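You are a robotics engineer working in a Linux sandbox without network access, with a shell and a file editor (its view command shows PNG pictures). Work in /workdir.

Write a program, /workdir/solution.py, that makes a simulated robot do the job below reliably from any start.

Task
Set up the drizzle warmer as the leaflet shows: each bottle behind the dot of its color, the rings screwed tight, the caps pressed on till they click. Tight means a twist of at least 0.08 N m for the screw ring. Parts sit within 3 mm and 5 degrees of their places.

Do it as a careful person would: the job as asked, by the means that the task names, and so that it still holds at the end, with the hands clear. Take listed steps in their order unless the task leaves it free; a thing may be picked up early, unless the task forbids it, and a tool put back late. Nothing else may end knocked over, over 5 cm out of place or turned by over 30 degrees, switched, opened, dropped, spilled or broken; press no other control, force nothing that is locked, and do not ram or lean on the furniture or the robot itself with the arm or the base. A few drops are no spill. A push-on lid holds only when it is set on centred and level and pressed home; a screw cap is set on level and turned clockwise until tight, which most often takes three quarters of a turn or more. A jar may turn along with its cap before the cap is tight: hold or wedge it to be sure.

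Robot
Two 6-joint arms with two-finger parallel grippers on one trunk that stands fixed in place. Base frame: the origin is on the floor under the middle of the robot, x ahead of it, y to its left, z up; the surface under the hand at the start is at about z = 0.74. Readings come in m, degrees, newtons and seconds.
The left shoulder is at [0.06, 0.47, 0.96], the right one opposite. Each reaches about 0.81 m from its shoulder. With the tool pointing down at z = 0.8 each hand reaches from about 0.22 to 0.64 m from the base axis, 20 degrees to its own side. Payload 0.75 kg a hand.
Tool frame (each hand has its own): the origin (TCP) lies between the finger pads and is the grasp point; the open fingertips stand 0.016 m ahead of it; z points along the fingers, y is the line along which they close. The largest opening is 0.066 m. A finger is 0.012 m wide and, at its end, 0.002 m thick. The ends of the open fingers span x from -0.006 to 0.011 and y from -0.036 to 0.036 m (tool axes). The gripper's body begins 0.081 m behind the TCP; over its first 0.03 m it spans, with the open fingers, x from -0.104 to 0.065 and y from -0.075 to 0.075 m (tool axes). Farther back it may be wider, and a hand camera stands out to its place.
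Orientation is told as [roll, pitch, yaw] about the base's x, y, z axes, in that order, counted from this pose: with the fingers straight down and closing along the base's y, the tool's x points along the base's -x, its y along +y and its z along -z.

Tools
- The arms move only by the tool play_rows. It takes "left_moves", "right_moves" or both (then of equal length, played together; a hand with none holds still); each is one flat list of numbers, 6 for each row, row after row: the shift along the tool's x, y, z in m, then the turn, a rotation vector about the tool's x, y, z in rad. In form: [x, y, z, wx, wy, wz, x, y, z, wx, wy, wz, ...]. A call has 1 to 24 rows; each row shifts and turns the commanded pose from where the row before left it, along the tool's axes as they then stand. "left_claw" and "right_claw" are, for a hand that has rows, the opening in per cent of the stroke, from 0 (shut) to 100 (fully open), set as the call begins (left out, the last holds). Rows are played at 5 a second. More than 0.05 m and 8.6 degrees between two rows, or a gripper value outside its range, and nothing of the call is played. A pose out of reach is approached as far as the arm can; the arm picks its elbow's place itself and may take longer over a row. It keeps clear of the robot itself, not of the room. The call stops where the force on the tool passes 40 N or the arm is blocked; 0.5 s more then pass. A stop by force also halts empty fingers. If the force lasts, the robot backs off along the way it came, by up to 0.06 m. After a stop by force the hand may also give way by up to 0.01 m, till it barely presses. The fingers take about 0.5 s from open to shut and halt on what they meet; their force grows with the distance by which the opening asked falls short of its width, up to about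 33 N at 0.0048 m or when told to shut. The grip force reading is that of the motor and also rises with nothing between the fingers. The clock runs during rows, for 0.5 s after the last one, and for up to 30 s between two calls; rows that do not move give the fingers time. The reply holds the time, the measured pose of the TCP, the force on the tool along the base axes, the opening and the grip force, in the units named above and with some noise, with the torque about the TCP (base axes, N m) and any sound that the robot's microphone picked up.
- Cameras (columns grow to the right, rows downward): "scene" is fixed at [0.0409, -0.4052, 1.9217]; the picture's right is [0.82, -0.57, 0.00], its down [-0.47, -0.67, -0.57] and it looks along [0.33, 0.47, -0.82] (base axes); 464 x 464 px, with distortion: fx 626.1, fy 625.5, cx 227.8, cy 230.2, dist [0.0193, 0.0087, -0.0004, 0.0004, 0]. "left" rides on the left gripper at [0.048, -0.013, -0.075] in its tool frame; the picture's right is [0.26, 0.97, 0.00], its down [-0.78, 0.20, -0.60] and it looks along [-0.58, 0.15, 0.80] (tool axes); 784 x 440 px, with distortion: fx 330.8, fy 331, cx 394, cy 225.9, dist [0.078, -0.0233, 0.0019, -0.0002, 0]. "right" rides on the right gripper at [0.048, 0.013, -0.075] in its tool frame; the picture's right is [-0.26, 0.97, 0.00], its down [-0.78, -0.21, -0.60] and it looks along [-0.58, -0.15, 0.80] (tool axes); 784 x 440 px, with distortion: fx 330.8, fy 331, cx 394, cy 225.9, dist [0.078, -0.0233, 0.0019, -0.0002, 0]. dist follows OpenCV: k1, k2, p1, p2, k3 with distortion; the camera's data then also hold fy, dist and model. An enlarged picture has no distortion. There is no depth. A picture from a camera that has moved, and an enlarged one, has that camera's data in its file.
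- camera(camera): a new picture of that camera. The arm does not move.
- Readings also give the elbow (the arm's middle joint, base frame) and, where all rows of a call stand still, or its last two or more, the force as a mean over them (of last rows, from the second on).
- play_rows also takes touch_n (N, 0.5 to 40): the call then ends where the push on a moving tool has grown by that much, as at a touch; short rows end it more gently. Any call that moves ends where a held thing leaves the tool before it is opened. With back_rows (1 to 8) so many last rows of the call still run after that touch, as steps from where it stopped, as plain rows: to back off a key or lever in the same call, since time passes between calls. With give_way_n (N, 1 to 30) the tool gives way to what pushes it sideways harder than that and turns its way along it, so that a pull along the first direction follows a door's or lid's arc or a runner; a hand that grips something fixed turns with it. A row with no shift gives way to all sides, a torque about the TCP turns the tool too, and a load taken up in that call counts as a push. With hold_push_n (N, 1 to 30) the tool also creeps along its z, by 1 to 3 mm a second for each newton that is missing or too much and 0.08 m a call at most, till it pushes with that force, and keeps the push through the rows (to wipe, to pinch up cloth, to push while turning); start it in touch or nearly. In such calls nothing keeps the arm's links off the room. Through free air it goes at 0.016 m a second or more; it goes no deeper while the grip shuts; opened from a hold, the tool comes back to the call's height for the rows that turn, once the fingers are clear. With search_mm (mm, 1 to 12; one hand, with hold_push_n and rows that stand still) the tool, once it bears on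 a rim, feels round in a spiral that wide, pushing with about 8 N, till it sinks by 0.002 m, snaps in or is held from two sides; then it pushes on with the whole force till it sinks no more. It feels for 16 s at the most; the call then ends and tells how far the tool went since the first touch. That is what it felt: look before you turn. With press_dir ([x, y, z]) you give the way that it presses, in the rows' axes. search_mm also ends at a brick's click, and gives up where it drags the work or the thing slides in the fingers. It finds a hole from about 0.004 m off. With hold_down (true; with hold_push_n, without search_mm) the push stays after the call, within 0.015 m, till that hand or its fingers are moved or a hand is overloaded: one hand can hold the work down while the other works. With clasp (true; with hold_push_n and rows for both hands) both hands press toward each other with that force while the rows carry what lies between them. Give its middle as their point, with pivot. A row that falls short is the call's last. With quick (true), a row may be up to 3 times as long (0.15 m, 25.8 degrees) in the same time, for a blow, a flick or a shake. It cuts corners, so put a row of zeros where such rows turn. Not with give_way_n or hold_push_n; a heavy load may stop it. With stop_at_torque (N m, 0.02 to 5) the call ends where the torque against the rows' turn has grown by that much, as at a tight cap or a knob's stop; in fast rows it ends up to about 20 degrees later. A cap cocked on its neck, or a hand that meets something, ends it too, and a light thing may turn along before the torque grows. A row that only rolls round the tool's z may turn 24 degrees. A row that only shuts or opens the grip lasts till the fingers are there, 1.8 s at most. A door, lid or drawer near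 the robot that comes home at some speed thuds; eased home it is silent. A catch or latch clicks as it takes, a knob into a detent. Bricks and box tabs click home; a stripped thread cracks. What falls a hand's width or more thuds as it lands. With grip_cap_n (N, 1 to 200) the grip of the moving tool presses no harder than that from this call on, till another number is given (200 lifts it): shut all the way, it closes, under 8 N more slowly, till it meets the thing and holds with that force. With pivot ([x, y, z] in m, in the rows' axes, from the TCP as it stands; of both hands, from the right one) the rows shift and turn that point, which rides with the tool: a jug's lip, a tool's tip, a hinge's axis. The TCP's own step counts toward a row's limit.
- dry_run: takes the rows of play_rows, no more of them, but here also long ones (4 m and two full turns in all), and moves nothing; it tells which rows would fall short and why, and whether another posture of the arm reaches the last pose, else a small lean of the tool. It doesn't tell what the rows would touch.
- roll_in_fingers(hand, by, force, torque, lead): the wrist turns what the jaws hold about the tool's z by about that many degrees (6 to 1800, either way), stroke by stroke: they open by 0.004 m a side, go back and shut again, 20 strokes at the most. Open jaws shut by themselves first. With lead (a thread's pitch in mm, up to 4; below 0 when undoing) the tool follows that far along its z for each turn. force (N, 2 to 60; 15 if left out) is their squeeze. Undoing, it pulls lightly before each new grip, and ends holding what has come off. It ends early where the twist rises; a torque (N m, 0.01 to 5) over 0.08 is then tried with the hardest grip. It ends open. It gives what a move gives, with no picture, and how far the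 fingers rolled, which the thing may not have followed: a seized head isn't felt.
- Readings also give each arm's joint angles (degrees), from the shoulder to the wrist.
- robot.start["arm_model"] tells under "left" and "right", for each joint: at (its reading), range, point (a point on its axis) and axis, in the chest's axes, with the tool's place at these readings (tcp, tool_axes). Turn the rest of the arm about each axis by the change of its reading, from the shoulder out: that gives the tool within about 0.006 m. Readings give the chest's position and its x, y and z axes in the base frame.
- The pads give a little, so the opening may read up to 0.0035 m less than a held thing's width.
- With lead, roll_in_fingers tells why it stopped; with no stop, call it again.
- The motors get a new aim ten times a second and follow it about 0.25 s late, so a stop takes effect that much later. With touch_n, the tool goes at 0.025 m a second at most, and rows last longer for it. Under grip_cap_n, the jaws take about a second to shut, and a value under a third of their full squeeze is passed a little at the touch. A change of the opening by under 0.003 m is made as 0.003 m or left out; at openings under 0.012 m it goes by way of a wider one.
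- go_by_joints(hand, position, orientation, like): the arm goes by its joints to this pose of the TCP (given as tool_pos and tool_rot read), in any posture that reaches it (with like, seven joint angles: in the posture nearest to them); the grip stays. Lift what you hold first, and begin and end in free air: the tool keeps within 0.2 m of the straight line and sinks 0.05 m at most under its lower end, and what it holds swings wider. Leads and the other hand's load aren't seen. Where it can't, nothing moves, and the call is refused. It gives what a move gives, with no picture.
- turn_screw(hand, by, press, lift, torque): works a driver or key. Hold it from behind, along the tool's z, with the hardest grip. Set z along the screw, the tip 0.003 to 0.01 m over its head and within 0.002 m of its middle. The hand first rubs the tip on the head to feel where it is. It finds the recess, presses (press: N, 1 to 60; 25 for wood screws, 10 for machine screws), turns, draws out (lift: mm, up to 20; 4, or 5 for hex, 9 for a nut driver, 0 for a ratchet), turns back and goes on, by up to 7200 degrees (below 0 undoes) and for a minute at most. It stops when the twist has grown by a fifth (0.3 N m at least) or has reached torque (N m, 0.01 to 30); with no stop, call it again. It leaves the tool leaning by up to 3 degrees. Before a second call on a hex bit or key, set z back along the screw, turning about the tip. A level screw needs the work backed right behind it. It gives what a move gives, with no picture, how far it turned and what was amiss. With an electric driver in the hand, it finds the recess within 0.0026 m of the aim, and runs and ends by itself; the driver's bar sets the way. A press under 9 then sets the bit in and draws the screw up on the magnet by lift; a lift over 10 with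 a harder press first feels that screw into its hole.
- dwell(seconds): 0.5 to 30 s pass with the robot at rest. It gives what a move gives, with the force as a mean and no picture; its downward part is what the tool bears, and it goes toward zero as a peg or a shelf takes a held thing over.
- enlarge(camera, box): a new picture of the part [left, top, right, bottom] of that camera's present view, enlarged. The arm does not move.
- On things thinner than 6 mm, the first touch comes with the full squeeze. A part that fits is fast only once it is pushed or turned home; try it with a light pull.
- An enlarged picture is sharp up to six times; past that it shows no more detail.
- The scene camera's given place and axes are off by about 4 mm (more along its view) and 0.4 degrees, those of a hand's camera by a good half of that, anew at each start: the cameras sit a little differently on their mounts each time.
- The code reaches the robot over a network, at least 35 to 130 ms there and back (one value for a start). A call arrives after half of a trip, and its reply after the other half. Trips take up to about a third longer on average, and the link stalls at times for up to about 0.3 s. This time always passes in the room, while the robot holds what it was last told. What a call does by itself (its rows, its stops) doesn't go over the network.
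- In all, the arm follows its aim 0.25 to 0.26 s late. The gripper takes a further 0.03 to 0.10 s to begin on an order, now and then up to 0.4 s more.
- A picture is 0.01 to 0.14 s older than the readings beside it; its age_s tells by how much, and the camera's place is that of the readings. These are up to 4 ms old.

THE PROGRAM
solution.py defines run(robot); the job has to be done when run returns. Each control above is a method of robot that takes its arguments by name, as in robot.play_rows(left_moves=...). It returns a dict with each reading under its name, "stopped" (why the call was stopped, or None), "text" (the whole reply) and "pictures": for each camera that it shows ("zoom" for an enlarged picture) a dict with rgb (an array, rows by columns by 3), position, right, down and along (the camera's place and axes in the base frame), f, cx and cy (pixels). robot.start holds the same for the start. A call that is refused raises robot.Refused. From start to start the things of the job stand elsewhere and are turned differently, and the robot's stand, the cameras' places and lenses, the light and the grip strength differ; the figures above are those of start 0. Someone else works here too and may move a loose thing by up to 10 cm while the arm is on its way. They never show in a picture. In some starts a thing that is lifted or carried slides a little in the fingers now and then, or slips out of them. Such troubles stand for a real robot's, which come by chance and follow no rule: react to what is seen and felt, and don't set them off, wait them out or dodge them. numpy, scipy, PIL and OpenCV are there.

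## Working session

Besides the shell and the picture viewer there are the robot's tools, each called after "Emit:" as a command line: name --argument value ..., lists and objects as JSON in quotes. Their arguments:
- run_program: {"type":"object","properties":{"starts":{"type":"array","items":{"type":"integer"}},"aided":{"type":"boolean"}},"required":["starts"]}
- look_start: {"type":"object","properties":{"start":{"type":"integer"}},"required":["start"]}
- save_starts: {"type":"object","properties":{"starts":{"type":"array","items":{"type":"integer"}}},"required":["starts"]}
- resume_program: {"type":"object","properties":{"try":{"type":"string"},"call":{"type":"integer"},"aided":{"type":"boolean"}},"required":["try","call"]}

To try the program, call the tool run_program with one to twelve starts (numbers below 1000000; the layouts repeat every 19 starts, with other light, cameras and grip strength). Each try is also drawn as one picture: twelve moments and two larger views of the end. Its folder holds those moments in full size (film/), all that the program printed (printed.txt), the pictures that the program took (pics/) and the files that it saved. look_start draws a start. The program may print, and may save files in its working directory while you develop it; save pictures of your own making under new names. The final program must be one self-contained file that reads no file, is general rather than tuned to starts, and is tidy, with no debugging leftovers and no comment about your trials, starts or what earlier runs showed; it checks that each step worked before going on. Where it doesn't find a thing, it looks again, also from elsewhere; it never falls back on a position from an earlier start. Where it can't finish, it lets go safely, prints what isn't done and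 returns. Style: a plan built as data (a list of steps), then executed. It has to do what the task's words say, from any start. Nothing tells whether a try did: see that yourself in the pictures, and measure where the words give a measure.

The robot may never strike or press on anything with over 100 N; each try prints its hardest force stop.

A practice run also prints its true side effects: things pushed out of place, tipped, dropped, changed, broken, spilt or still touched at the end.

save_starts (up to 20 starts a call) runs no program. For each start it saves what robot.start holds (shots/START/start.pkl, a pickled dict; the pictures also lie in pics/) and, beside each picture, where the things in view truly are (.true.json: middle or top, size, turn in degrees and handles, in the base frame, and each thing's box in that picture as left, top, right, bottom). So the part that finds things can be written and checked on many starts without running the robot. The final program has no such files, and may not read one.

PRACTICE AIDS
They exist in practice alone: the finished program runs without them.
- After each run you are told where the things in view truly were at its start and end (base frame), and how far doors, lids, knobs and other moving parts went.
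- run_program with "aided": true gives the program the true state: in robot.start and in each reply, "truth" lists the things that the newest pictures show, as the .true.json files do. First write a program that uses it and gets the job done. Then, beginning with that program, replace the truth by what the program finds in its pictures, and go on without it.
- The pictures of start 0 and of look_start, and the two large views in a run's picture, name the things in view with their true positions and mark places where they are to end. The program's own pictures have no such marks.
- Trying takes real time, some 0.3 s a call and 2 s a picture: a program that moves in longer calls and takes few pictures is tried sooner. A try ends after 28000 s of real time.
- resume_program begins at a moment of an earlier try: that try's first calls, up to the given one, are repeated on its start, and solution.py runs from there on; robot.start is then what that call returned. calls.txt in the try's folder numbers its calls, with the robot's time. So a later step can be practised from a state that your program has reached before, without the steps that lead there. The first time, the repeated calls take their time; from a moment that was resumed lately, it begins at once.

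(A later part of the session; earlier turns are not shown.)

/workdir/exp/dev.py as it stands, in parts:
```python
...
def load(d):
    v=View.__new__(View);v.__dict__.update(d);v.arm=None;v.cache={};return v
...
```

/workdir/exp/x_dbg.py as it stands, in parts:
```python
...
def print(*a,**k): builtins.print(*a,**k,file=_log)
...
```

View /workdir/tmp/m2.png

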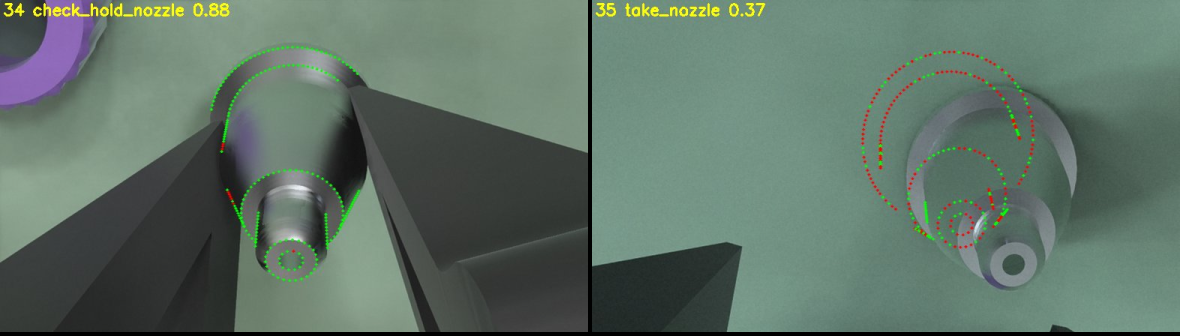

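View /workdir/tmp/m1.png

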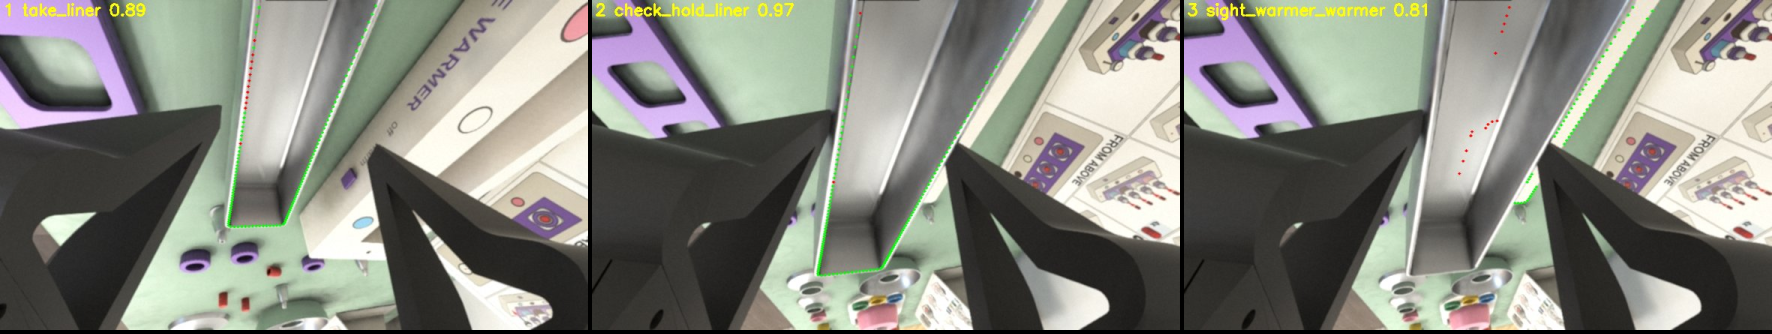

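```bash
cd /workdir && cat exp/sh.py; ls runs/048_start12/pics | tr '\n' ' ' | cut -c1-1500; echo;  ls runs/048_start2/pics | tr '\n' ' ' | cut -c1-800; cat src/27_parts.py
```

```text
import sys,glob
exec(open('/workdir/exp/dev.py').read())
# sh.py RUN n n .. RUN n ..   (RUN contains '_')
ims=[]
for a in sys.argv[1:]:
    if '_' in a: run='/workdir/runs/'+a;continue
    fs=sorted(glob.glob(run+'/pics/%03d_*.png'%int(a[1:]))) if a[0]=='p' else sorted(glob.glob(run+'/f%03d_*.jpg'%int(a)))
    for f in fs: ims.append(cv2.resize(cv2.imread(f)[...,::-1],None,fx=.75,fy=.75,interpolation=cv2.INTER_AREA))
sheet(ims,1780)
000_left.json 000_left.png 000_right.json 000_right.png 000_scene.json 000_scene.png 007_left.json 007_left.png 009_left.json 009_left.png 011_left.json 011_left.png 014_left.json 014_left.png 016_left.json 016_left.png 018_left.json 018_left.png 021_left.json 021_left.png 023_left.json 023_left.png 025_left.json 025_left.png 028_left.json 028_left.png 030_left.json 030_left.png 032_left.json 032_left.png 034_left.json 034_left.png 037_left.json 037_left.png 043_right.json 043_right.png 045_right.json 045_right.png 047_right.json 047_right.png 049_right.json 049_right.png 052_right.json 052_right.png 054_right.json 054_right.png 056_right.json 056_right.png 058_right.json 058_right.png 064_zoom.json 064_zoom.png 067_zoom.json 067_zoom.png 070_zoom.json 070_zoom.png 075_zoom.json 075_zoom.png 080_zoom.json 080_zoom.png 085_zoom.json 085_zoom.png 089_zoom.json 089_zoom.png 092_zoom.json 092_zoom.png 099_left.json 099_left.png 113_left.json 113_left.png 130_left.json 130_left.png 133_left.json 133_left.png 150_left.json 150_left.png 157_left.json 157_left.png 171_left.json 171_left.png 184_left.json 184_left.png 191_zoom.json 191_zoom.png 202_zoom.json 202_zoom.png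 203_left.json 203_left.png 225_zoom.json 225_zoom.png 238_zoom.json 238_zoom.png 239_left.json 239_left.png 265_zoom.json 265_zoom.png 281_zoom.json 281_zoom.png 282_left.json 282_left.png 310_zoom.json 310_zoom.png 321_zoom.json 321_zoom.png 322_left.json 322_left.png 348_zoom.json 348_zoom.png 362_zoom.json 362_zoom

000_left.json 000_left.png 000_right.json 000_right.png 000_scene.json 000_scene.png 007_left.json 007_left.png 009_left.json 009_left.png 012_left.json 012_left.png 014_left.json 014_left.png 016_left.json 016_left.png 019_left.json 019_left.png 021_left.json 021_left.png 023_left.json 023_left.png 026_left.json 026_left.png 028_left.json 028_left.png 030_left.json 030_left.png 033_left.json 033_left.png 035_left.json 035_left.png 037_left.json 037_left.png 044_right.json 044_right.png 046_right.json 046_right.png 048_right.json 048_right.png 050_right.json 050_right.png 053_right.json 053_right.png 055_right.json 055_right.png 057_right.json 057_right.png 059_right.json 059_right.png 064_zoom.json 064_zoom.png 068_zoom.json 068_zoom.png 073_zoom.json 073_zoom.png 076_zoom.json 076_zoom.p
# ---------------------------------------------------------------------------------------------
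# The kit and the gripper. Every part's origin is the middle of its foot. The warmer's origin lies
# under the middle of its well, its x axis runs along the well and its dots are on the -y side.
# ---------------------------------------------------------------------------------------------

SLOT_X = (-84, -28, 28, 84)
DOT_Y, DOT_RADIUS = -46, 9.4
PROBE_HOLE = (135, 0)

WARMER = Shape(
    Loft([(0, 152, 56, 8), (50, 152, 56, 8)], at=(0, -12), rims={1: LIGHT_IN}),
    Loft([(16, 115.8, 25.8, 1.5), (50, 115.8, 25.8, 1.5)], hollow=True, rims={1: DARK_IN}),
    Loft([(16, 2.6, 2.6, 1.6), (50, 2.6, 2.6, 1.6)], at=PROBE_HOLE, hollow=True, rims={1: DARK_IN}),
    *[Loft([(49.9, DOT_RADIUS), (50, DOT_RADIUS)], at=(x, DOT_Y), rims={1: DARK_IN}) for x in SLOT_X])
LINER = Shape(
    Loft([(0, 114.8, 24.8, 5.5), (45.6, 114.8, 24.8, 5.5)]),
    Loft([(2, 112.5, 22.2, 3.2), (45.6, 112.5, 22.2, 3.2)], hollow=True, rims={1: DARK_IN}))
COVER = Shape(
    Loft([(0, 119, 29, 1), (13, 119, 29, 1)], rims={1: PURPLE_IN}),
    Loft([(0, 116, 26, 1), (9, 116, 26, 1)], hollow=True),
    *[Loft([(9, 18.8, 18.8, 7), (13, 18.8, 18.8, 7)], at=(x, 0), hollow=True, rims={0: ANY, 1: ANY}) for x in SLOT_X])
BOTTLE = Shape(
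    Loft([(0, 18, 18, 8.5), (72, 18, 18, 8.5), (78.7, 18, 18, 8.5), (86, 12.2, 12.2, 5.5)],
         rims={0: ANY, 1: ANY, 2: ANY, 3: ANY}, limbs={0: ANY, 1: ANY}),
    Loft([(86, 11.5), (93, 11.5), (94, 12.2), (100.5, 12.2), (102, 11.4)], rims={4: ANY}),
    Loft([(102, 7.9), (107.8, 7.9), (110, 6.5)], rims={2: ANY}, limbs={0: ANY}),
    Loft([(110, 5), (110.05, 5)], rims={1: DARK_IN}))
NOZZLE = Shape(
    Loft([(0, 12), (2, 12)], rims={1: ANY}),
    Loft([(2, 9.5), (13, 9.5), (24, 6.05)], rims={0: ANY, 2: ANY}, limbs={0: ANY, 1: ANY}),
    Loft([(24, 4), (31.3, 4), (33, 2.8)], rims={2: ANY}, limbs={0: ANY}),
    Loft([(30, 1.3), (33, 1.3)], hollow=True, rims={1: DARK_IN}))
RING = Shape(
    Loft([(0, 16.6), (13, 16.6), (14, 15.5)], rims={0: ANY, 1: ANY}, limbs={0: ANY}),
    Loft([(0, 13), (11.3, 13), (11.4, 10.5), (14, 10.5)], hollow=True, rims={3: ANY}))
CAP = Shape(
    Loft([(0, 7), (9.4, 7), (16, 7), (18, 6.3), (19, 5.4)], rims={0: ANY, 1: ANY, 3: ANY, 4: ANY}, limbs={0: ANY, 1: ANY}),
    Loft([(0, 4.3), (9, 4.3)], hollow=True, rims={0: DARK_IN}))
PROBE = Shape(
    Loft([(66, 4), (68.3, 14.4), (79.3, 14.4), (80.5, 13)], rims={1: ANY, 2: ANY, 3: ANY}, limbs={1: ANY}),
    Loft([(0, 0.5), (3, 2), (66, 2)], limbs={0: ANY, 1: ANY}))
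STAND = Shape(
    Loft([(0, 25, 25, 1), (42, 25, 25, 1)], rims={1: ANY}),
    Loft([(10, 2.6), (42, 2.6)], hollow=True, rims={1: DARK_IN}))

FINGERTIP = np.array([4.3, 0, 16.4]) * MM
STROKE, SLACK = 66 * MM, 12 * MM
PITCH_STEP = 7.5
ALL_ROUND = np.arange(0, 360, 7.5)


def opening_for(width):
    return min(width + SLACK, STROKE)


class Grip:
    """Where the fingers take a part (mm, degrees): their tips `height` above its foot and `aside` from
    its middle, where it is `width` wide. The tool may face `facings` in the part's frame, pitch about
    its closing line by up to `pitch`, and lean across that line by `leans`. A `makeshift` serves only
    to move the part. What is pinched by a thin wall comes into line with the fingers.
    """

    def __init__(self, height, width, pitch, facings=ALL_ROUND, leans=(0,), aside=0, cost=0.0, makeshift=False):
        self.height, self.width, self.aside, self.pinch = height * MM, width * MM, aside * MM, width < 4
        self.opening = opening_for(self.width + SLACK * self.pinch)
        self.pitches = np.arange(-(pitch // PITCH_STEP), pitch // PITCH_STEP + 1) * PITCH_STEP
        self.facings, self.leans, self.cost, self.makeshift = facings, leans, cost, makeshift


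class Hold:
    """A grip at one facing, lean and pitch; `tool` is the tool's pose in the part's frame."""

    def __init__(self, grip, facing, lean, pitch):
        self.grip, self.facing, self.pitch = grip, facing * DEG, pitch * DEG
        axes = turn(X * lean * DEG) @ turn(-Y * self.pitch) @ DOWN
        tips = Y * grip.aside + Z * (grip.height + (2 + 4 * abs(np.sin(self.pitch))) * MM) + axes[:, 2] * 2 * MM
        self.tool = flat(0, 0, 0, self.facing) @ frame(tips - axes @ FINGERTIP, axes)
        self.cost = grip.cost + grip.pinch * (lean / 25) ** 2


class Kind:
    """A sort of part.

    period: the turn about its axis after which it looks the same (0 if round);
    sure: the support from which a sighting needs no closer look;
    rests: the ways it can lie on the table, as (lean of its axis, height of its origin);
    tint: how its colour differs from the table's; marks: points on it (mm) that help to calibrate;
    pitch: the one at which it is best held for putting it in place.
    Holds that differ only by the part's symmetry form a family. Its neighbours differ by a pitch step,
    and it is `shut` into another one if the part turns as the fingers close.
    """

    def __init__(self, name, shape, count, period, sure, rests, grips=(), tint=None, marks=(), pitch=0):
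        self.name, self.shape, self.count, self.period, self.sure = name, shape, count, period * DEG, sure
        self.tint, self.marks, self.pitch = tint, np.array(marks) * MM, pitch * DEG
        self.rests = [frame((-np.sin(lean * DEG) * shape.height / 2, 0, lift * MM), turn(Y * lean * DEG))
                      for lean, lift in rests]
        self.holds, members = [], {}
        for grip in grips:
            for facing, lean, pitch in itertools.product(grip.facings, grip.leans, grip.pitches):
                members.setdefault((grip, facing % period if period else 0, lean, pitch), []).append(len(self.holds))
                self.holds.append(Hold(grip, facing, lean, pitch))
        self.tools = np.array([hold.tool for hold in self.holds])
        self.openings = np.array([hold.grip.opening for hold in self.holds])
        self.families = np.array(list(members.values()))
        order = {family: index for index, family in enumerate(members)}
        self.neighbours = np.array([[order.get((*family[:3], family[3] + step * PITCH_STEP), index) for step in (0, -1, 1)]
                                    for family, index in order.items()])
        self.shut = np.array([order[grip, facing, 0 if grip.pinch else lean, pitch] for grip, facing, lean, pitch in order])


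UPRIGHT, ALONG, ACROSS = (0, 0), (0, 180), (90, 270)
PURPLE, RED = unit(np.array([[1, -6, 5], [9, -5, -4.0]]))
KINDS = {kind.name: kind for kind in (
    Kind("warmer", WARMER, 1, 360, 0.4, [UPRIGHT], marks=[(x, y, 50) for x in (-100, 100) for y in (-46, 26)]),
    Kind("cover", COVER, 1, 180, 0.55, [UPRIGHT], [Grip(3, 58, 45, ALONG), Grip(5, 18.4, 38, ACROSS, cost=2)],
         PURPLE, [(-84, 0, 12), (84, 0, 12)]),
    Kind("liner", LINER, 1, 180, 0.72, [UPRIGHT],
         [Grip(28, 50, 45, ALONG), Grip(37, 50, 45, ALONG, cost=2), Grip(35, 52, 30, ALONG, (-14, 14), cost=5),
          *[Grip(34, 2.5, 30, ALONG, range(-45, 46, 15), aside, 4, True) for aside in (-23.6, 23.6)]]),
    Kind("stand", STAND, 1, 90, 0.6, [UPRIGHT]),
    Kind("bottle", BOTTLE, 4, 90, 0.44, [UPRIGHT, (90, 18)], [Grip(90, 24.4, 143, ALL_ROUND[::2])], marks=[(0, 0, 85)]),
    Kind("ring", RING, 4, 0, 0.55, [UPRIGHT, (90, 16.4), (180, 14)],
         [Grip(4, 32.8, 180), Grip(7, 32.8, 53, cost=2, makeshift=True),
          *[Grip(6, 9, 45, aside=aside, cost=6, makeshift=True) for aside in (-12, 12)]], PURPLE, [(0, 0, 11)]),
    Kind("cap", CAP, 4, 0, 0.7, [UPRIGHT, (90, 7), (180, 19)],
         [Grip(5, 14, 180), Grip(7.5, 19, 0, leans=[90], cost=2, makeshift=True)], RED),
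    Kind("thermometer", PROBE, 1, 0, 0.6, [(79.3, 1.4)], [Grip(69, 28.8, 128)], pitch=20),
    Kind("nozzle", NOZZLE, 4, 0, 0.6, [UPRIGHT, (105, 12.1)],
         [Grip(5, 19, 158), Grip(24, 8, 53, cost=3, makeshift=True)]))}

# One finger in the tool frame (mm), with y counted outward from its tip.
FINGER_PIECES = [np.array([[-0.9, 0, 16.3], [9.4, 0, 16.5], [9.4, 2, 16.5], [-0.9, 2, 16.3],
                           [-24, 6.3, -48], [20.3, 5.4, -38], [20.3, 24.4, -38], [-24, 30, -48]]),
                 np.array([(x, y, z) for x, z in ((15, -37), (26, -45), (28, -51), (25, -57), (20, -71),
                                                  (-31, -71), (-30, -50)) for y in (6, 30)])]
FINGER_PLANES = [ConvexHull(piece * MM).equations for piece in FINGER_PIECES]
FINGER_EDGES = [([9.38, 0, 16.51], [-0.87, -0.16, 16.2], Z),
                ([-0.87, -0.16, 16.2], [-15.22, 3.78, -23.8], -X),
                ([9.19, 2.89, 14.56], [14.97, 14.44, -13.44], X)]


class Fingertips:
    """The edges that the open fingers show against the room."""
    radius, long = 0.04, False

    @staticmethod
    def edges(eye, spacing):
        return [(*line_samples(*((np.array([start, end]) * MM + Y * STROKE / 2) * [1, side, 1]), out, spacing), DARK_IN)
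                for start, end, out in FINGER_EDGES for side in (1, -1)]

    @staticmethod
    def hides(points, eye):
        return np.zeros(len(points), bool)


FINGERTIPS = Fingertips()
```

```bash
cd /workdir && ls runs/048_start12/pics | grep png | sed -n '48,70p' | tr '\n' ' '; ls runs/048_start2/pics | grep png | sed -n '26,45p' | tr '\n' ' '; python - <<'E'
import json,glob
for f in sorted(glob.glob('/workdir/runs/048_start2/pics/1[01]*.json'))[:2]:
    print(f,str(json.load(open(f)))[:300])
E
cat src/46_find.py
```

```text
265_zoom.png 281_zoom.png 282_left.png 310_zoom.png 321_zoom.png 322_left.png 348_zoom.png 362_zoom.png 374_zoom.png 380_zoom.png 382_zoom.png 384_zoom.png 390_zoom.png 405_zoom.png 420_zoom.png 435_zoom.png 439_zoom.png 441_zoom.png 444_zoom.png 450_zoom.png 462_zoom.png 477_zoom.png 488_zoom.png 064_zoom.png 068_zoom.png 073_zoom.png 076_zoom.png 078_zoom.png 081_zoom.png 083_zoom.png 085_zoom.png 092_left.png 108_left.png 129_zoom.png 132_zoom.png 134_zoom.png 137_zoom.png 142_zoom.png 145_zoom.png 147_zoom.png 150_zoom.png 154_zoom.png 160_left.png /workdir/runs/048_start2/pics/108_left.json {'position': [0.5126, 0.3006, 0.9825], 'right': [0.9732, 0.0629, 0.2211], 'down': [-0.1242, -0.6653, 0.7362], 'along': [0.1934, -0.7439, -0.6397], 'f': 330.8, 'cx': 394.0, 'cy': 225.9, 'fy': 331.0, 'dist': [0.078, -0.0233, 0.0019, -0.0002, 0], 'model': 'radial', 'age_s': 0.035}


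# ---------------------------------------------------------------------------------------------
# Finding things
# ---------------------------------------------------------------------------------------------

class Thing:
    """A part of the kit. `support` tells how well its outline was seen, `slot` which dot it belongs to."""

    def __init__(self, kind, pose, support=1.0):
        self.kind, self.pose, self.support = kind, pose, support
        self.slot, self.placed, self.lost = None, False, False

    @property
    def points(self):
        return apply(self.pose, self.kind.shape.surface)

    @property
    def middle(self):
        return apply(self.pose, Z * self.kind.shape.height / 2)

    @property
    def solid(self):
        return self.kind.shape, self.pose

    @property
    def at_rest(self):
        """Whether it lies flat on the table."""
        return any(abs(self.pose[2, 2] - rest[2, 2]) < 0.03 and abs(self.pose[2, 3] - TABLE - rest[2, 3]) < 3 * MM
                   for rest in self.kind.rests)

    def covers(self, points, margin=0.0):
        """Whether points lie over the thing's bounding box, grown by a margin."""
        shape, offset = self.kind.shape, (np.asarray(points) - self.middle) * [1, 1, 0]
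        if lean_of(self.pose) % np.pi < 20 * DEG and not self.kind.period:
            return np.linalg.norm(offset, axis=-1) < shape.radius + margin
        return np.all(abs(offset @ self.pose[:3, :3]) < np.r_[shape.half, shape.height / 2] + margin, axis=-1)


def best_views(views, point, count, steep=0.0):
    """The views that show a point largest and most steeply."""
    def worth(view):
        shown = view.shows(point, 10) and not view.behind_fingers(point[None])[0]
        rise = unit(view.eye - point)[2]
        return shown * (rise > steep) * min(view.scale(point), 3000) * rise ** 2
    return [view for view in sorted(views, key=worth, reverse=True)[:count] if worth(view) > 0]


def on_table(thing, shift):
    """Freedoms of a thing that rests on the table, `shift` mm from where it is thought to be."""
    shape, standing = thing.kind.shape, abs(thing.pose[2, 2]) > 0.9
    spin = 0 if standing and not thing.kind.period else 0.08 * shift / max(shape.radius, shape.height / 2)
    return freedoms((shift, shift, 0.3), (0, 0, spin), lever=-thing.pose[:3, 2] * shape.height / 2)


def righted(thing, views):
    """A thing's pose; for a cap whose dark mouth shows at the wrong end, that pose turned end for end."""
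    if thing.kind.name != "cap":
        return thing.pose
    votes, circle = 0.0, np.c_[np.cos(AROUND), np.sin(AROUND), np.zeros(len(AROUND))][::6]
    for view, (level, way) in itertools.product(views, ((0, -1), (CAP.height, 1))):
        end = apply(thing.pose, Z * level)
        facing = way * unit(view.eye - end) @ thing.pose[:3, 2]
        if facing > 0.35 and view.shows(end, 10) and not view.behind_fingers(end[None])[0]:
            inner, outer = (np.median(view.colours_at(apply(thing.pose, Z * level + circle * radius)).mean(1))
                            for radius in (2 * MM, 5.4 * MM))
            votes += way * facing * min(view.scale(end) / 2000, 1) * (np.clip(outer - inner, 0, 0.6) - 0.3)
    return thing.pose @ frame(Z * CAP.height, turn(Y * np.pi)) if votes > 0.04 else thing.pose


def solids_round(thing, things):
    """The other things that may hide some of this one."""
    return [other.solid for other in things
            if other is not thing and other.covers(thing.middle, thing.kind.shape.radius + 0.04)]


class Search:
    """Looks for things on a patch of the table by matching their outlines as seen from above."""

    def __init__(self, views, grid):
        self.views, self.grid, self.fields = views, grid, {}
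        self.close = grid.cell < MM
        self.bare, self.seen = bare_map(views, grid)
        self.open = grid.grown((self.bare < 0.9) & (self.seen > 0.2), 8 * MM)
        self.ruled_out = np.zeros(grid.shape, bool)

    def rule_out(self, cells):
        self.ruled_out |= cells
        self.open &= ~cells

    def field(self, level, blur):
        if level not in self.fields:
            self.fields[level] = edge_field(self.views, self.grid, TABLE + level * 3 * MM)
        field = self.fields[level] * ~self.ruled_out
        return blur * (cv2.GaussianBlur(field.real, (0, 0), 0.7 * blur) + 1j * cv2.GaussianBlur(field.imag, (0, 0), 0.7 * blur))

    def guesses(self, kind, rest, count):
        """The poses at which the outline of a kind, resting this way, matches best."""
        shape, grid = kind.shape, self.grid
        eye = apply(inverse(rest), [1e-4, 1e-4, 5])
        edges = shape.edges(eye, 1.5 * MM)
        points, tangents = (np.vstack([edge[k] for edge in edges]) for k in (0, 1))
        shown = np.nonzero(~shape.hides(points, eye) & (abs(tangents @ rest[2, :3]) < 0.8))[0]
        shown = shown[np.linspace(0, len(shown) - 1, min(len(shown), 70)).astype(int)]
        points, angles = apply(rest, points[shown]), heading((tangents[shown] @ rest[:3, :3].T).T)
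        levels, level = np.unique(np.rint(points[:, 2] / (3 * MM)).astype(int), return_inverse=True)
        stride = 3 if shape.long else 2 if shape.height > 0.05 else 1
        period = kind.period if abs(rest[2, 2]) > 0.9 else 2 * np.pi
        reach = np.linalg.norm(points[:, :2], axis=1).max()
        pad = int(reach / grid.cell) + 2
        fields = np.array([np.pad(self.field(k, stride), pad) for k in levels], np.complex64)
        rows, columns = np.nonzero(self.open[::stride, ::stride])
        centres = (rows * stride + pad) * fields.shape[2] + columns * stride + pad
        yaws = np.linspace(0, period, int(period * reach / (1.5 * (stride + 0.5) * grid.cell)) + 1, endpoint=False)
        scores = np.zeros((len(yaws), len(centres)), np.float32)
        for score, yaw in zip(scores, yaws):
            steps = np.rint(points @ turn(Z * yaw).T / grid.cell).astype(int)
            for k, (dx, dy, _), angle in zip(level, steps, angles + yaw):
                score -= (fields[k].take(centres + dy * fields.shape[2] + dx) * np.complex64(np.exp(-2j * angle))).real
        best, found = scores.max(0, initial=0) / len(points), []
        while len(found) < count and best.max(initial=0) > 0.02:
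            k = best.argmax()
            place = grid.floor[rows[k] * stride, columns[k] * stride]
            found.append(flat(*place, yaws[scores[:, k].argmax()]) @ rest)
            best[np.hypot(rows - rows[k], columns - columns[k]) * stride * grid.cell < 0.7 * shape.half.min()] = 0
        return found

    def tint_share(self, kind, pose):
        """How much of a thing's surface has the colour of its kind."""
        if kind.tint is None:
            return 1.0
        points = apply(pose, kind.shape.surface)
        points = points[points[:, 2] > points[:, 2].max() - 3 * MM]
        shares = []
        for view in best_views(self.views, points.mean(0), 4):
            tint = view.colours_at(points) - view.arm.table_tint
            tint -= tint.mean(1, keepdims=True)
            shares.append(np.mean((unit(tint) @ kind.tint > 0.93) & (np.linalg.norm(tint, axis=1) > 0.18)))
        return np.median(shares) if shares else 0.0

    def find(self, kind, known, count, rests=None):
        """Up to `count` things of a kind that are not among the known ones, the likeliest first."""
        for thing in known:
            self.rule_out(self.grid.under(thing, 4 * MM))
        fits, large = [], kind.shape.long
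        for rest in rests or kind.rests:
            for pose in self.guesses(kind, rest, count + (3 if kind.tint is not None or large else 8)):
                thing = Thing(kind, pose)
                if self.tint_share(kind, pose) > 0.25:
                    views = best_views(self.views, thing.middle, 5)
                    fit = Fit(kind.shape, pose, views, on_table(thing, 1.5), solids_round(thing, known), large or self.close)
                    fits.append(Thing(kind, righted(Thing(kind, fit.pose), views), fit.support))
        found = []
        for thing in sorted(fits, key=lambda thing: -thing.support):
            if not any(other.covers(thing.middle, 3 * MM) for other in found):
                found.append(thing)
        return found[:count]
```

```bash
cd /workdir && python exp/sh.py 048_start12 p420 p435 p439 p441 p444 p450 && cp tmp/m1.png tmp/m2.png && python exp/sh.py 048_start2 p129 p132 p134 p137 p142 p145
```

```text
(no output)
```

View /workdir/tmp/m2.png

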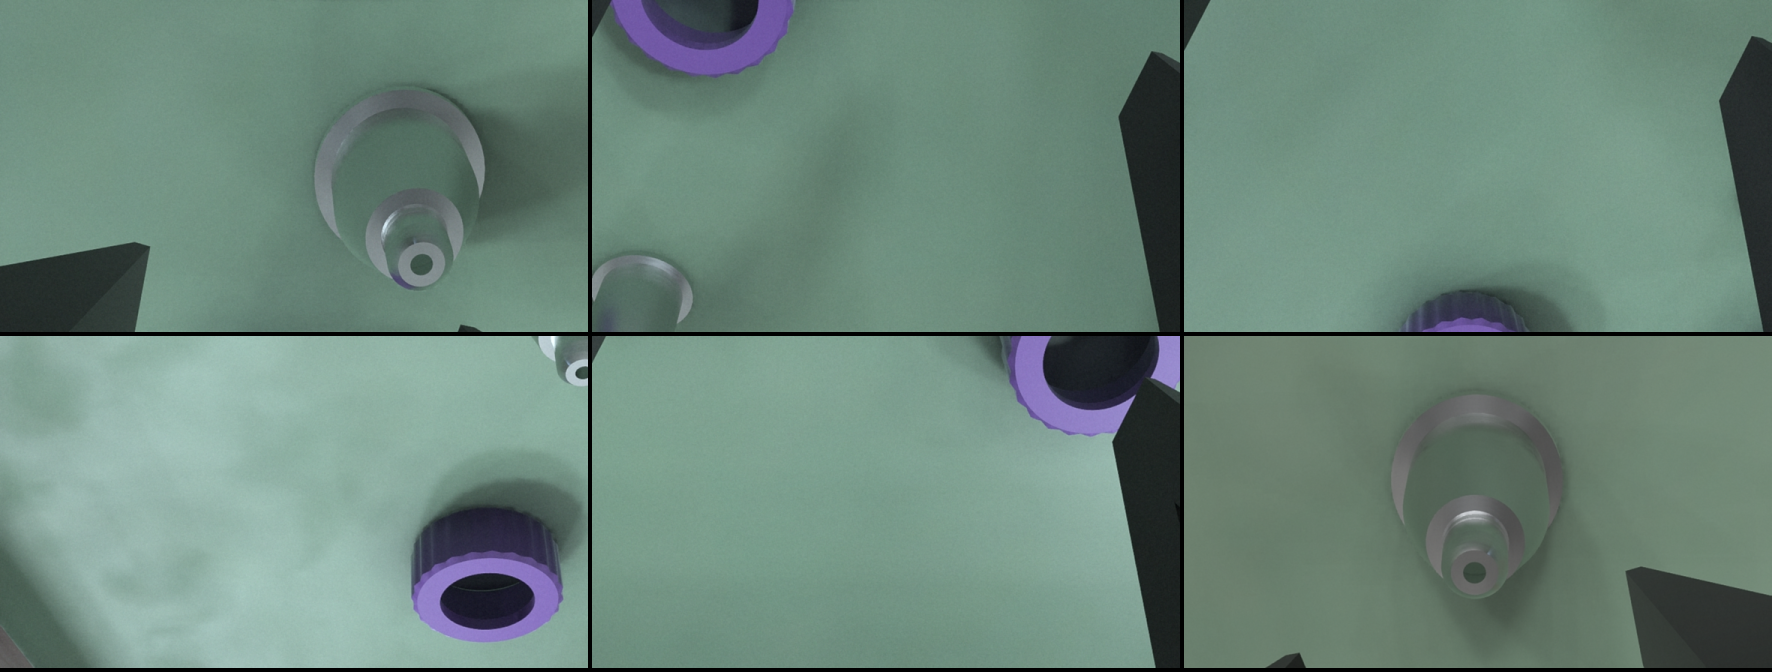

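View /workdir/tmp/m1.png

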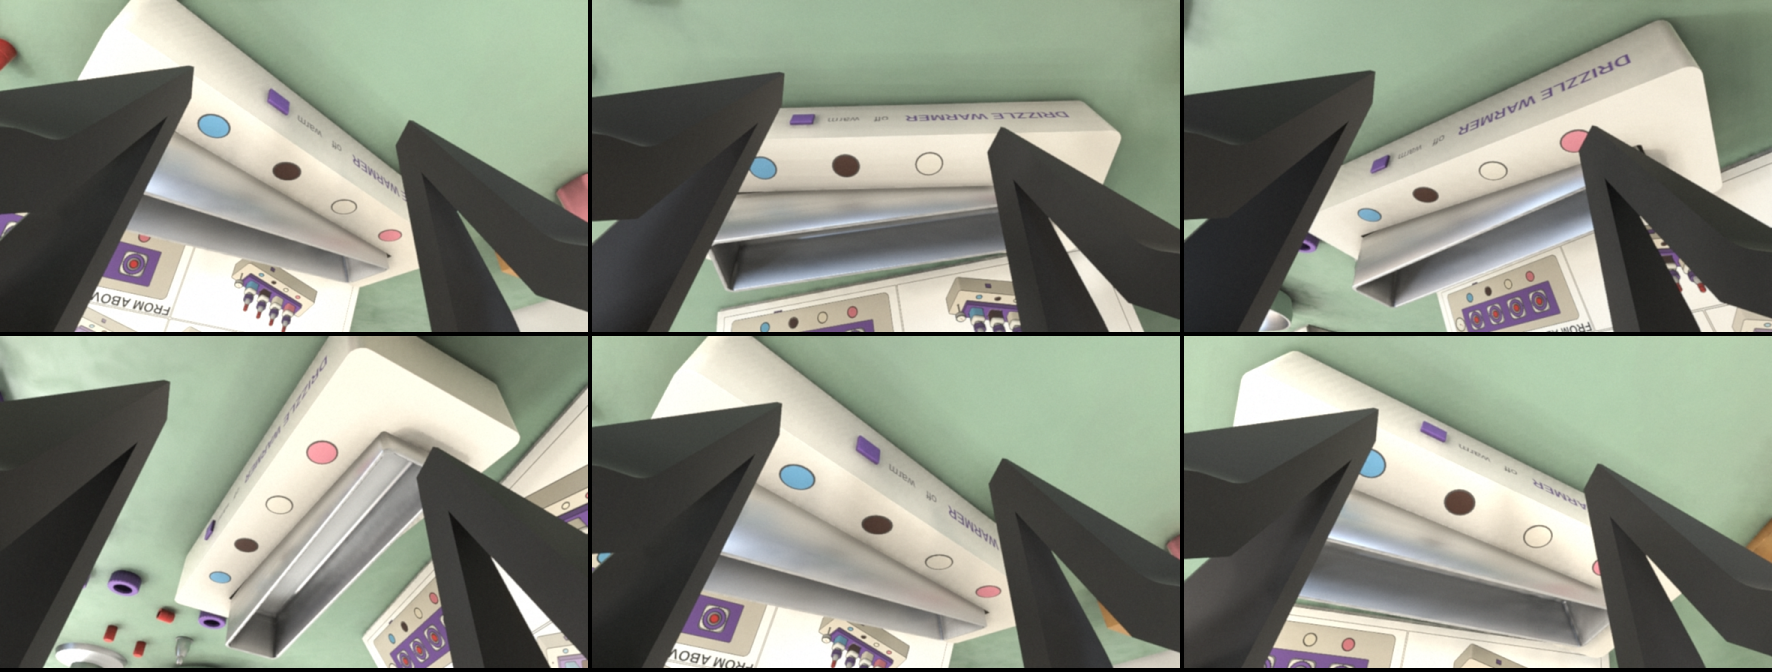

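```bash
cd /workdir && grep -B8 -A12 'pressed False' runs/048_start14/log.txt | cut -c1-150 | head -70; grep -B5 -A12 'did not close' runs/048_start14/log.txt | cut -c1-150; echo; grep -l slipped runs/*/printed.txt runs/*/log.txt
```

```text
    took 13.0 off [-0.1  0.0 -0.5]
    f105 check_hold cap sup 0.84 sh 0.73 d [-0.1 -0.1  0.3] [ 0.7 -1.4 -0.0]
  take cap left [282.5 -13.7 749.5] lean 0 pitch 0  cost 0.2 -> seat call 1082
    f106 take cap sup 0.78 sh 1.00 d [-1.2  1.6  0.1] [ 0.0  0.0  0.0]
    took 13.0 off [-0.2  0.0 -0.6]
    f107 check_hold cap sup 0.82 sh 0.72 d [-0.3  0.2  1.1] [-0.4 -1.1 -0.0]
    f108 sight_top spout sup 0.77 sh 0.76 d [ 1.3  0.9  0.1] [ 0.0  0.0  0.0]
    set_on [-0.1  0.0 -5.3] F [-0.6  0.7  3.6]
    pressed False [-2.7  1.2  8.3] over [  9.7 -10.6  25.6] [ 4.7 -2.9 32.7]
    f109 look_over bottle sup 0.63 sh 0.42 d [ 0.5 -0.5 -0.4] [ 0.1  0.1  2.1]
    f110 look_over bottle sup 0.78 sh 0.38 d [-0.0 -0.1 -0.3] [ 0.0  0.0  0.3]
    f111 look_over bottle sup 0.76 sh 0.35 d [ 0.1  0.3 -0.1] [ 0.0  0.0 -1.4]
    f112 look_over bottle sup 0.71 sh 0.41 d [ 0.2 -0.1 -0.1] [ 0.0  0.0 -1.7]
    f113 look_over nozzle sup 0.68 sh 0.18 d [ 0.4 -0.8 -0.2] [-0.1  3.1 -0.0]
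    f114 look_over ring sup 0.64 sh 0.79 d [ 0.6 -0.6 -0.4] [ 0.6  0.2  0.0]
    f115 look_over cap sup 0.58 sh 1.00 d [ 1.0 -0.4  0.4] [ 0.1 -0.2  0.0]
    yaw 1.4 of -92.2
      TRUE pink candy bottle [0.489, 0.263, 0.815] -90.0 0
      TRUE piping nozzle [0.489, 0.263, 0.878] -104.0 0
      TRUE tip cap [0.489, 0.263, 0.897] -48.0 0
    ! 1147 left  heard: snap
--
    f117 check_hold cap sup 0.86 sh 0.71 d [-0.1 -0.2  0.6] [ 0.2 -1.3 -0.0]
  take cap left [ 286.2    2.5  749.5] lean 0 pitch 0  cost 0.1 -> seat call 1176
    f118 take cap sup 0.77 sh 1.00 d [-1.3  1.4  0.1] [ 0.0  0.0  0.0]
    took 13.0 off [-0.1  0.0 -0.3]
    f119 check_hold cap sup 0.78 sh 0.73 d [-0.1  0.2  0.9] [-0.4 -1.1 -0.0]
    f120 sight_top spout sup 0.84 sh 0.76 d [-1.1  0.2  0.1] [ 0.0  0.0  0.0]
    settle left [ 0.5 -0.5 -0.5]
    set_on [ 0.1  0.8 -4.6] F [ 0.7 -1.5  5.3]
    pressed False [-1.8  0.9  9.2] over [  8.7 -10.2  23.7] [ 7.3 -4.0 30.2]
    f121 look_over bottle sup 0.62 sh 0.37 d [ 1.5  0.2 -0.8] [-0.0  0.1 -0.7]
    f122 look_over bottle sup 0.72 sh 0.37 d [-0.2 -0.1 -0.3] [-0.0  0.0  0.9]
    f123 look_over bottle sup 0.72 sh 0.35 d [ 0.2 -0.0  0.5] [-0.0 -0.0  0.1]
    f124 look_over bottle sup 0.70 sh 0.27 d [ 0.2  0.0 -0.1] [ 0.0 -0.0 -0.8]
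    f125 look_over nozzle sup 0.73 sh 0.15 d [ 1.2 -0.5  0.0] [ 0.9 -0.2  0.0]
    f126 look_over ring sup 0.64 sh 0.77 d [ 1.5 -0.3 -0.3] [-0.7  0.7 -0.0]
    f127 look_over cap sup 0.63 sh 1.00 d [ 1.3 -0.2  0.6] [ 0.4  0.2  0.0]
    yaw -0.6 of -92.2
      TRUE white candy bottle [0.486, 0.207, 0.815] -92.0 0
      TRUE piping nozzle [0.486, 0.207, 0.878] -33.0 0
      TRUE screw ring [0.486, 0.207, 0.86] -79.0 0
    ! 1248 left  heard: snap
      TRUE blue candy bottle [0.483, 0.095, 0.815] -91.0 0
== 14 ring screwed tight on bottle 1 call 520 t 578 cpu 58 mem 251
  take ring left [269.3 -70.2 746.8] lean 0 pitch 7  cost 1.4 -> seat call 520
    f61 take ring sup 0.75 sh 1.00 d [-0.3  1.1  0.1] [ 0.0  0.0  0.0]
    opening 0.0
ring screwed tight on bottle 1: the fingers did not close on the ring
== 15 ring screwed tight on bottle 2 call 541 t 601 cpu 59 mem 253
    find ring []
  inspect ring [269.0 -69.1 746.9] False [269.0 -69.1 746.9] lean 0
    find ring [(0.84, 0)]
    find ring [(0.72, 0)]
  inspect ring [358.9 -59.9 746.7] True [358.8 -60.2 746.5] lean 0
  take ring left [358.8 -60.2 746.5] lean 0 pitch 15  cost 1.3 -> seat call 577
    f62 take ring sup 0.76 sh 1.00 d [-0.6  0.7  0.2] [ 0.0  0.0  0.0]
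    took 31.3 off [ 0.0  0.0 -0.7]
    f63 check_hold ring sup 0.77 sh 0.82 d [ 1.0 -0.5 -0.3] [-0.5 -0.9  0.0]
    f64 sight_top nozzle sup 0.56 sh 0.84 d [ 0.4 -0.7  0.0] [ 0.0  0.0  0.0]
    settle left [-0.4 -0.4 -0.8]

runs/040_start12/printed.txt
runs/045_start16/printed.txt
runs/048_start2/log.txt
```

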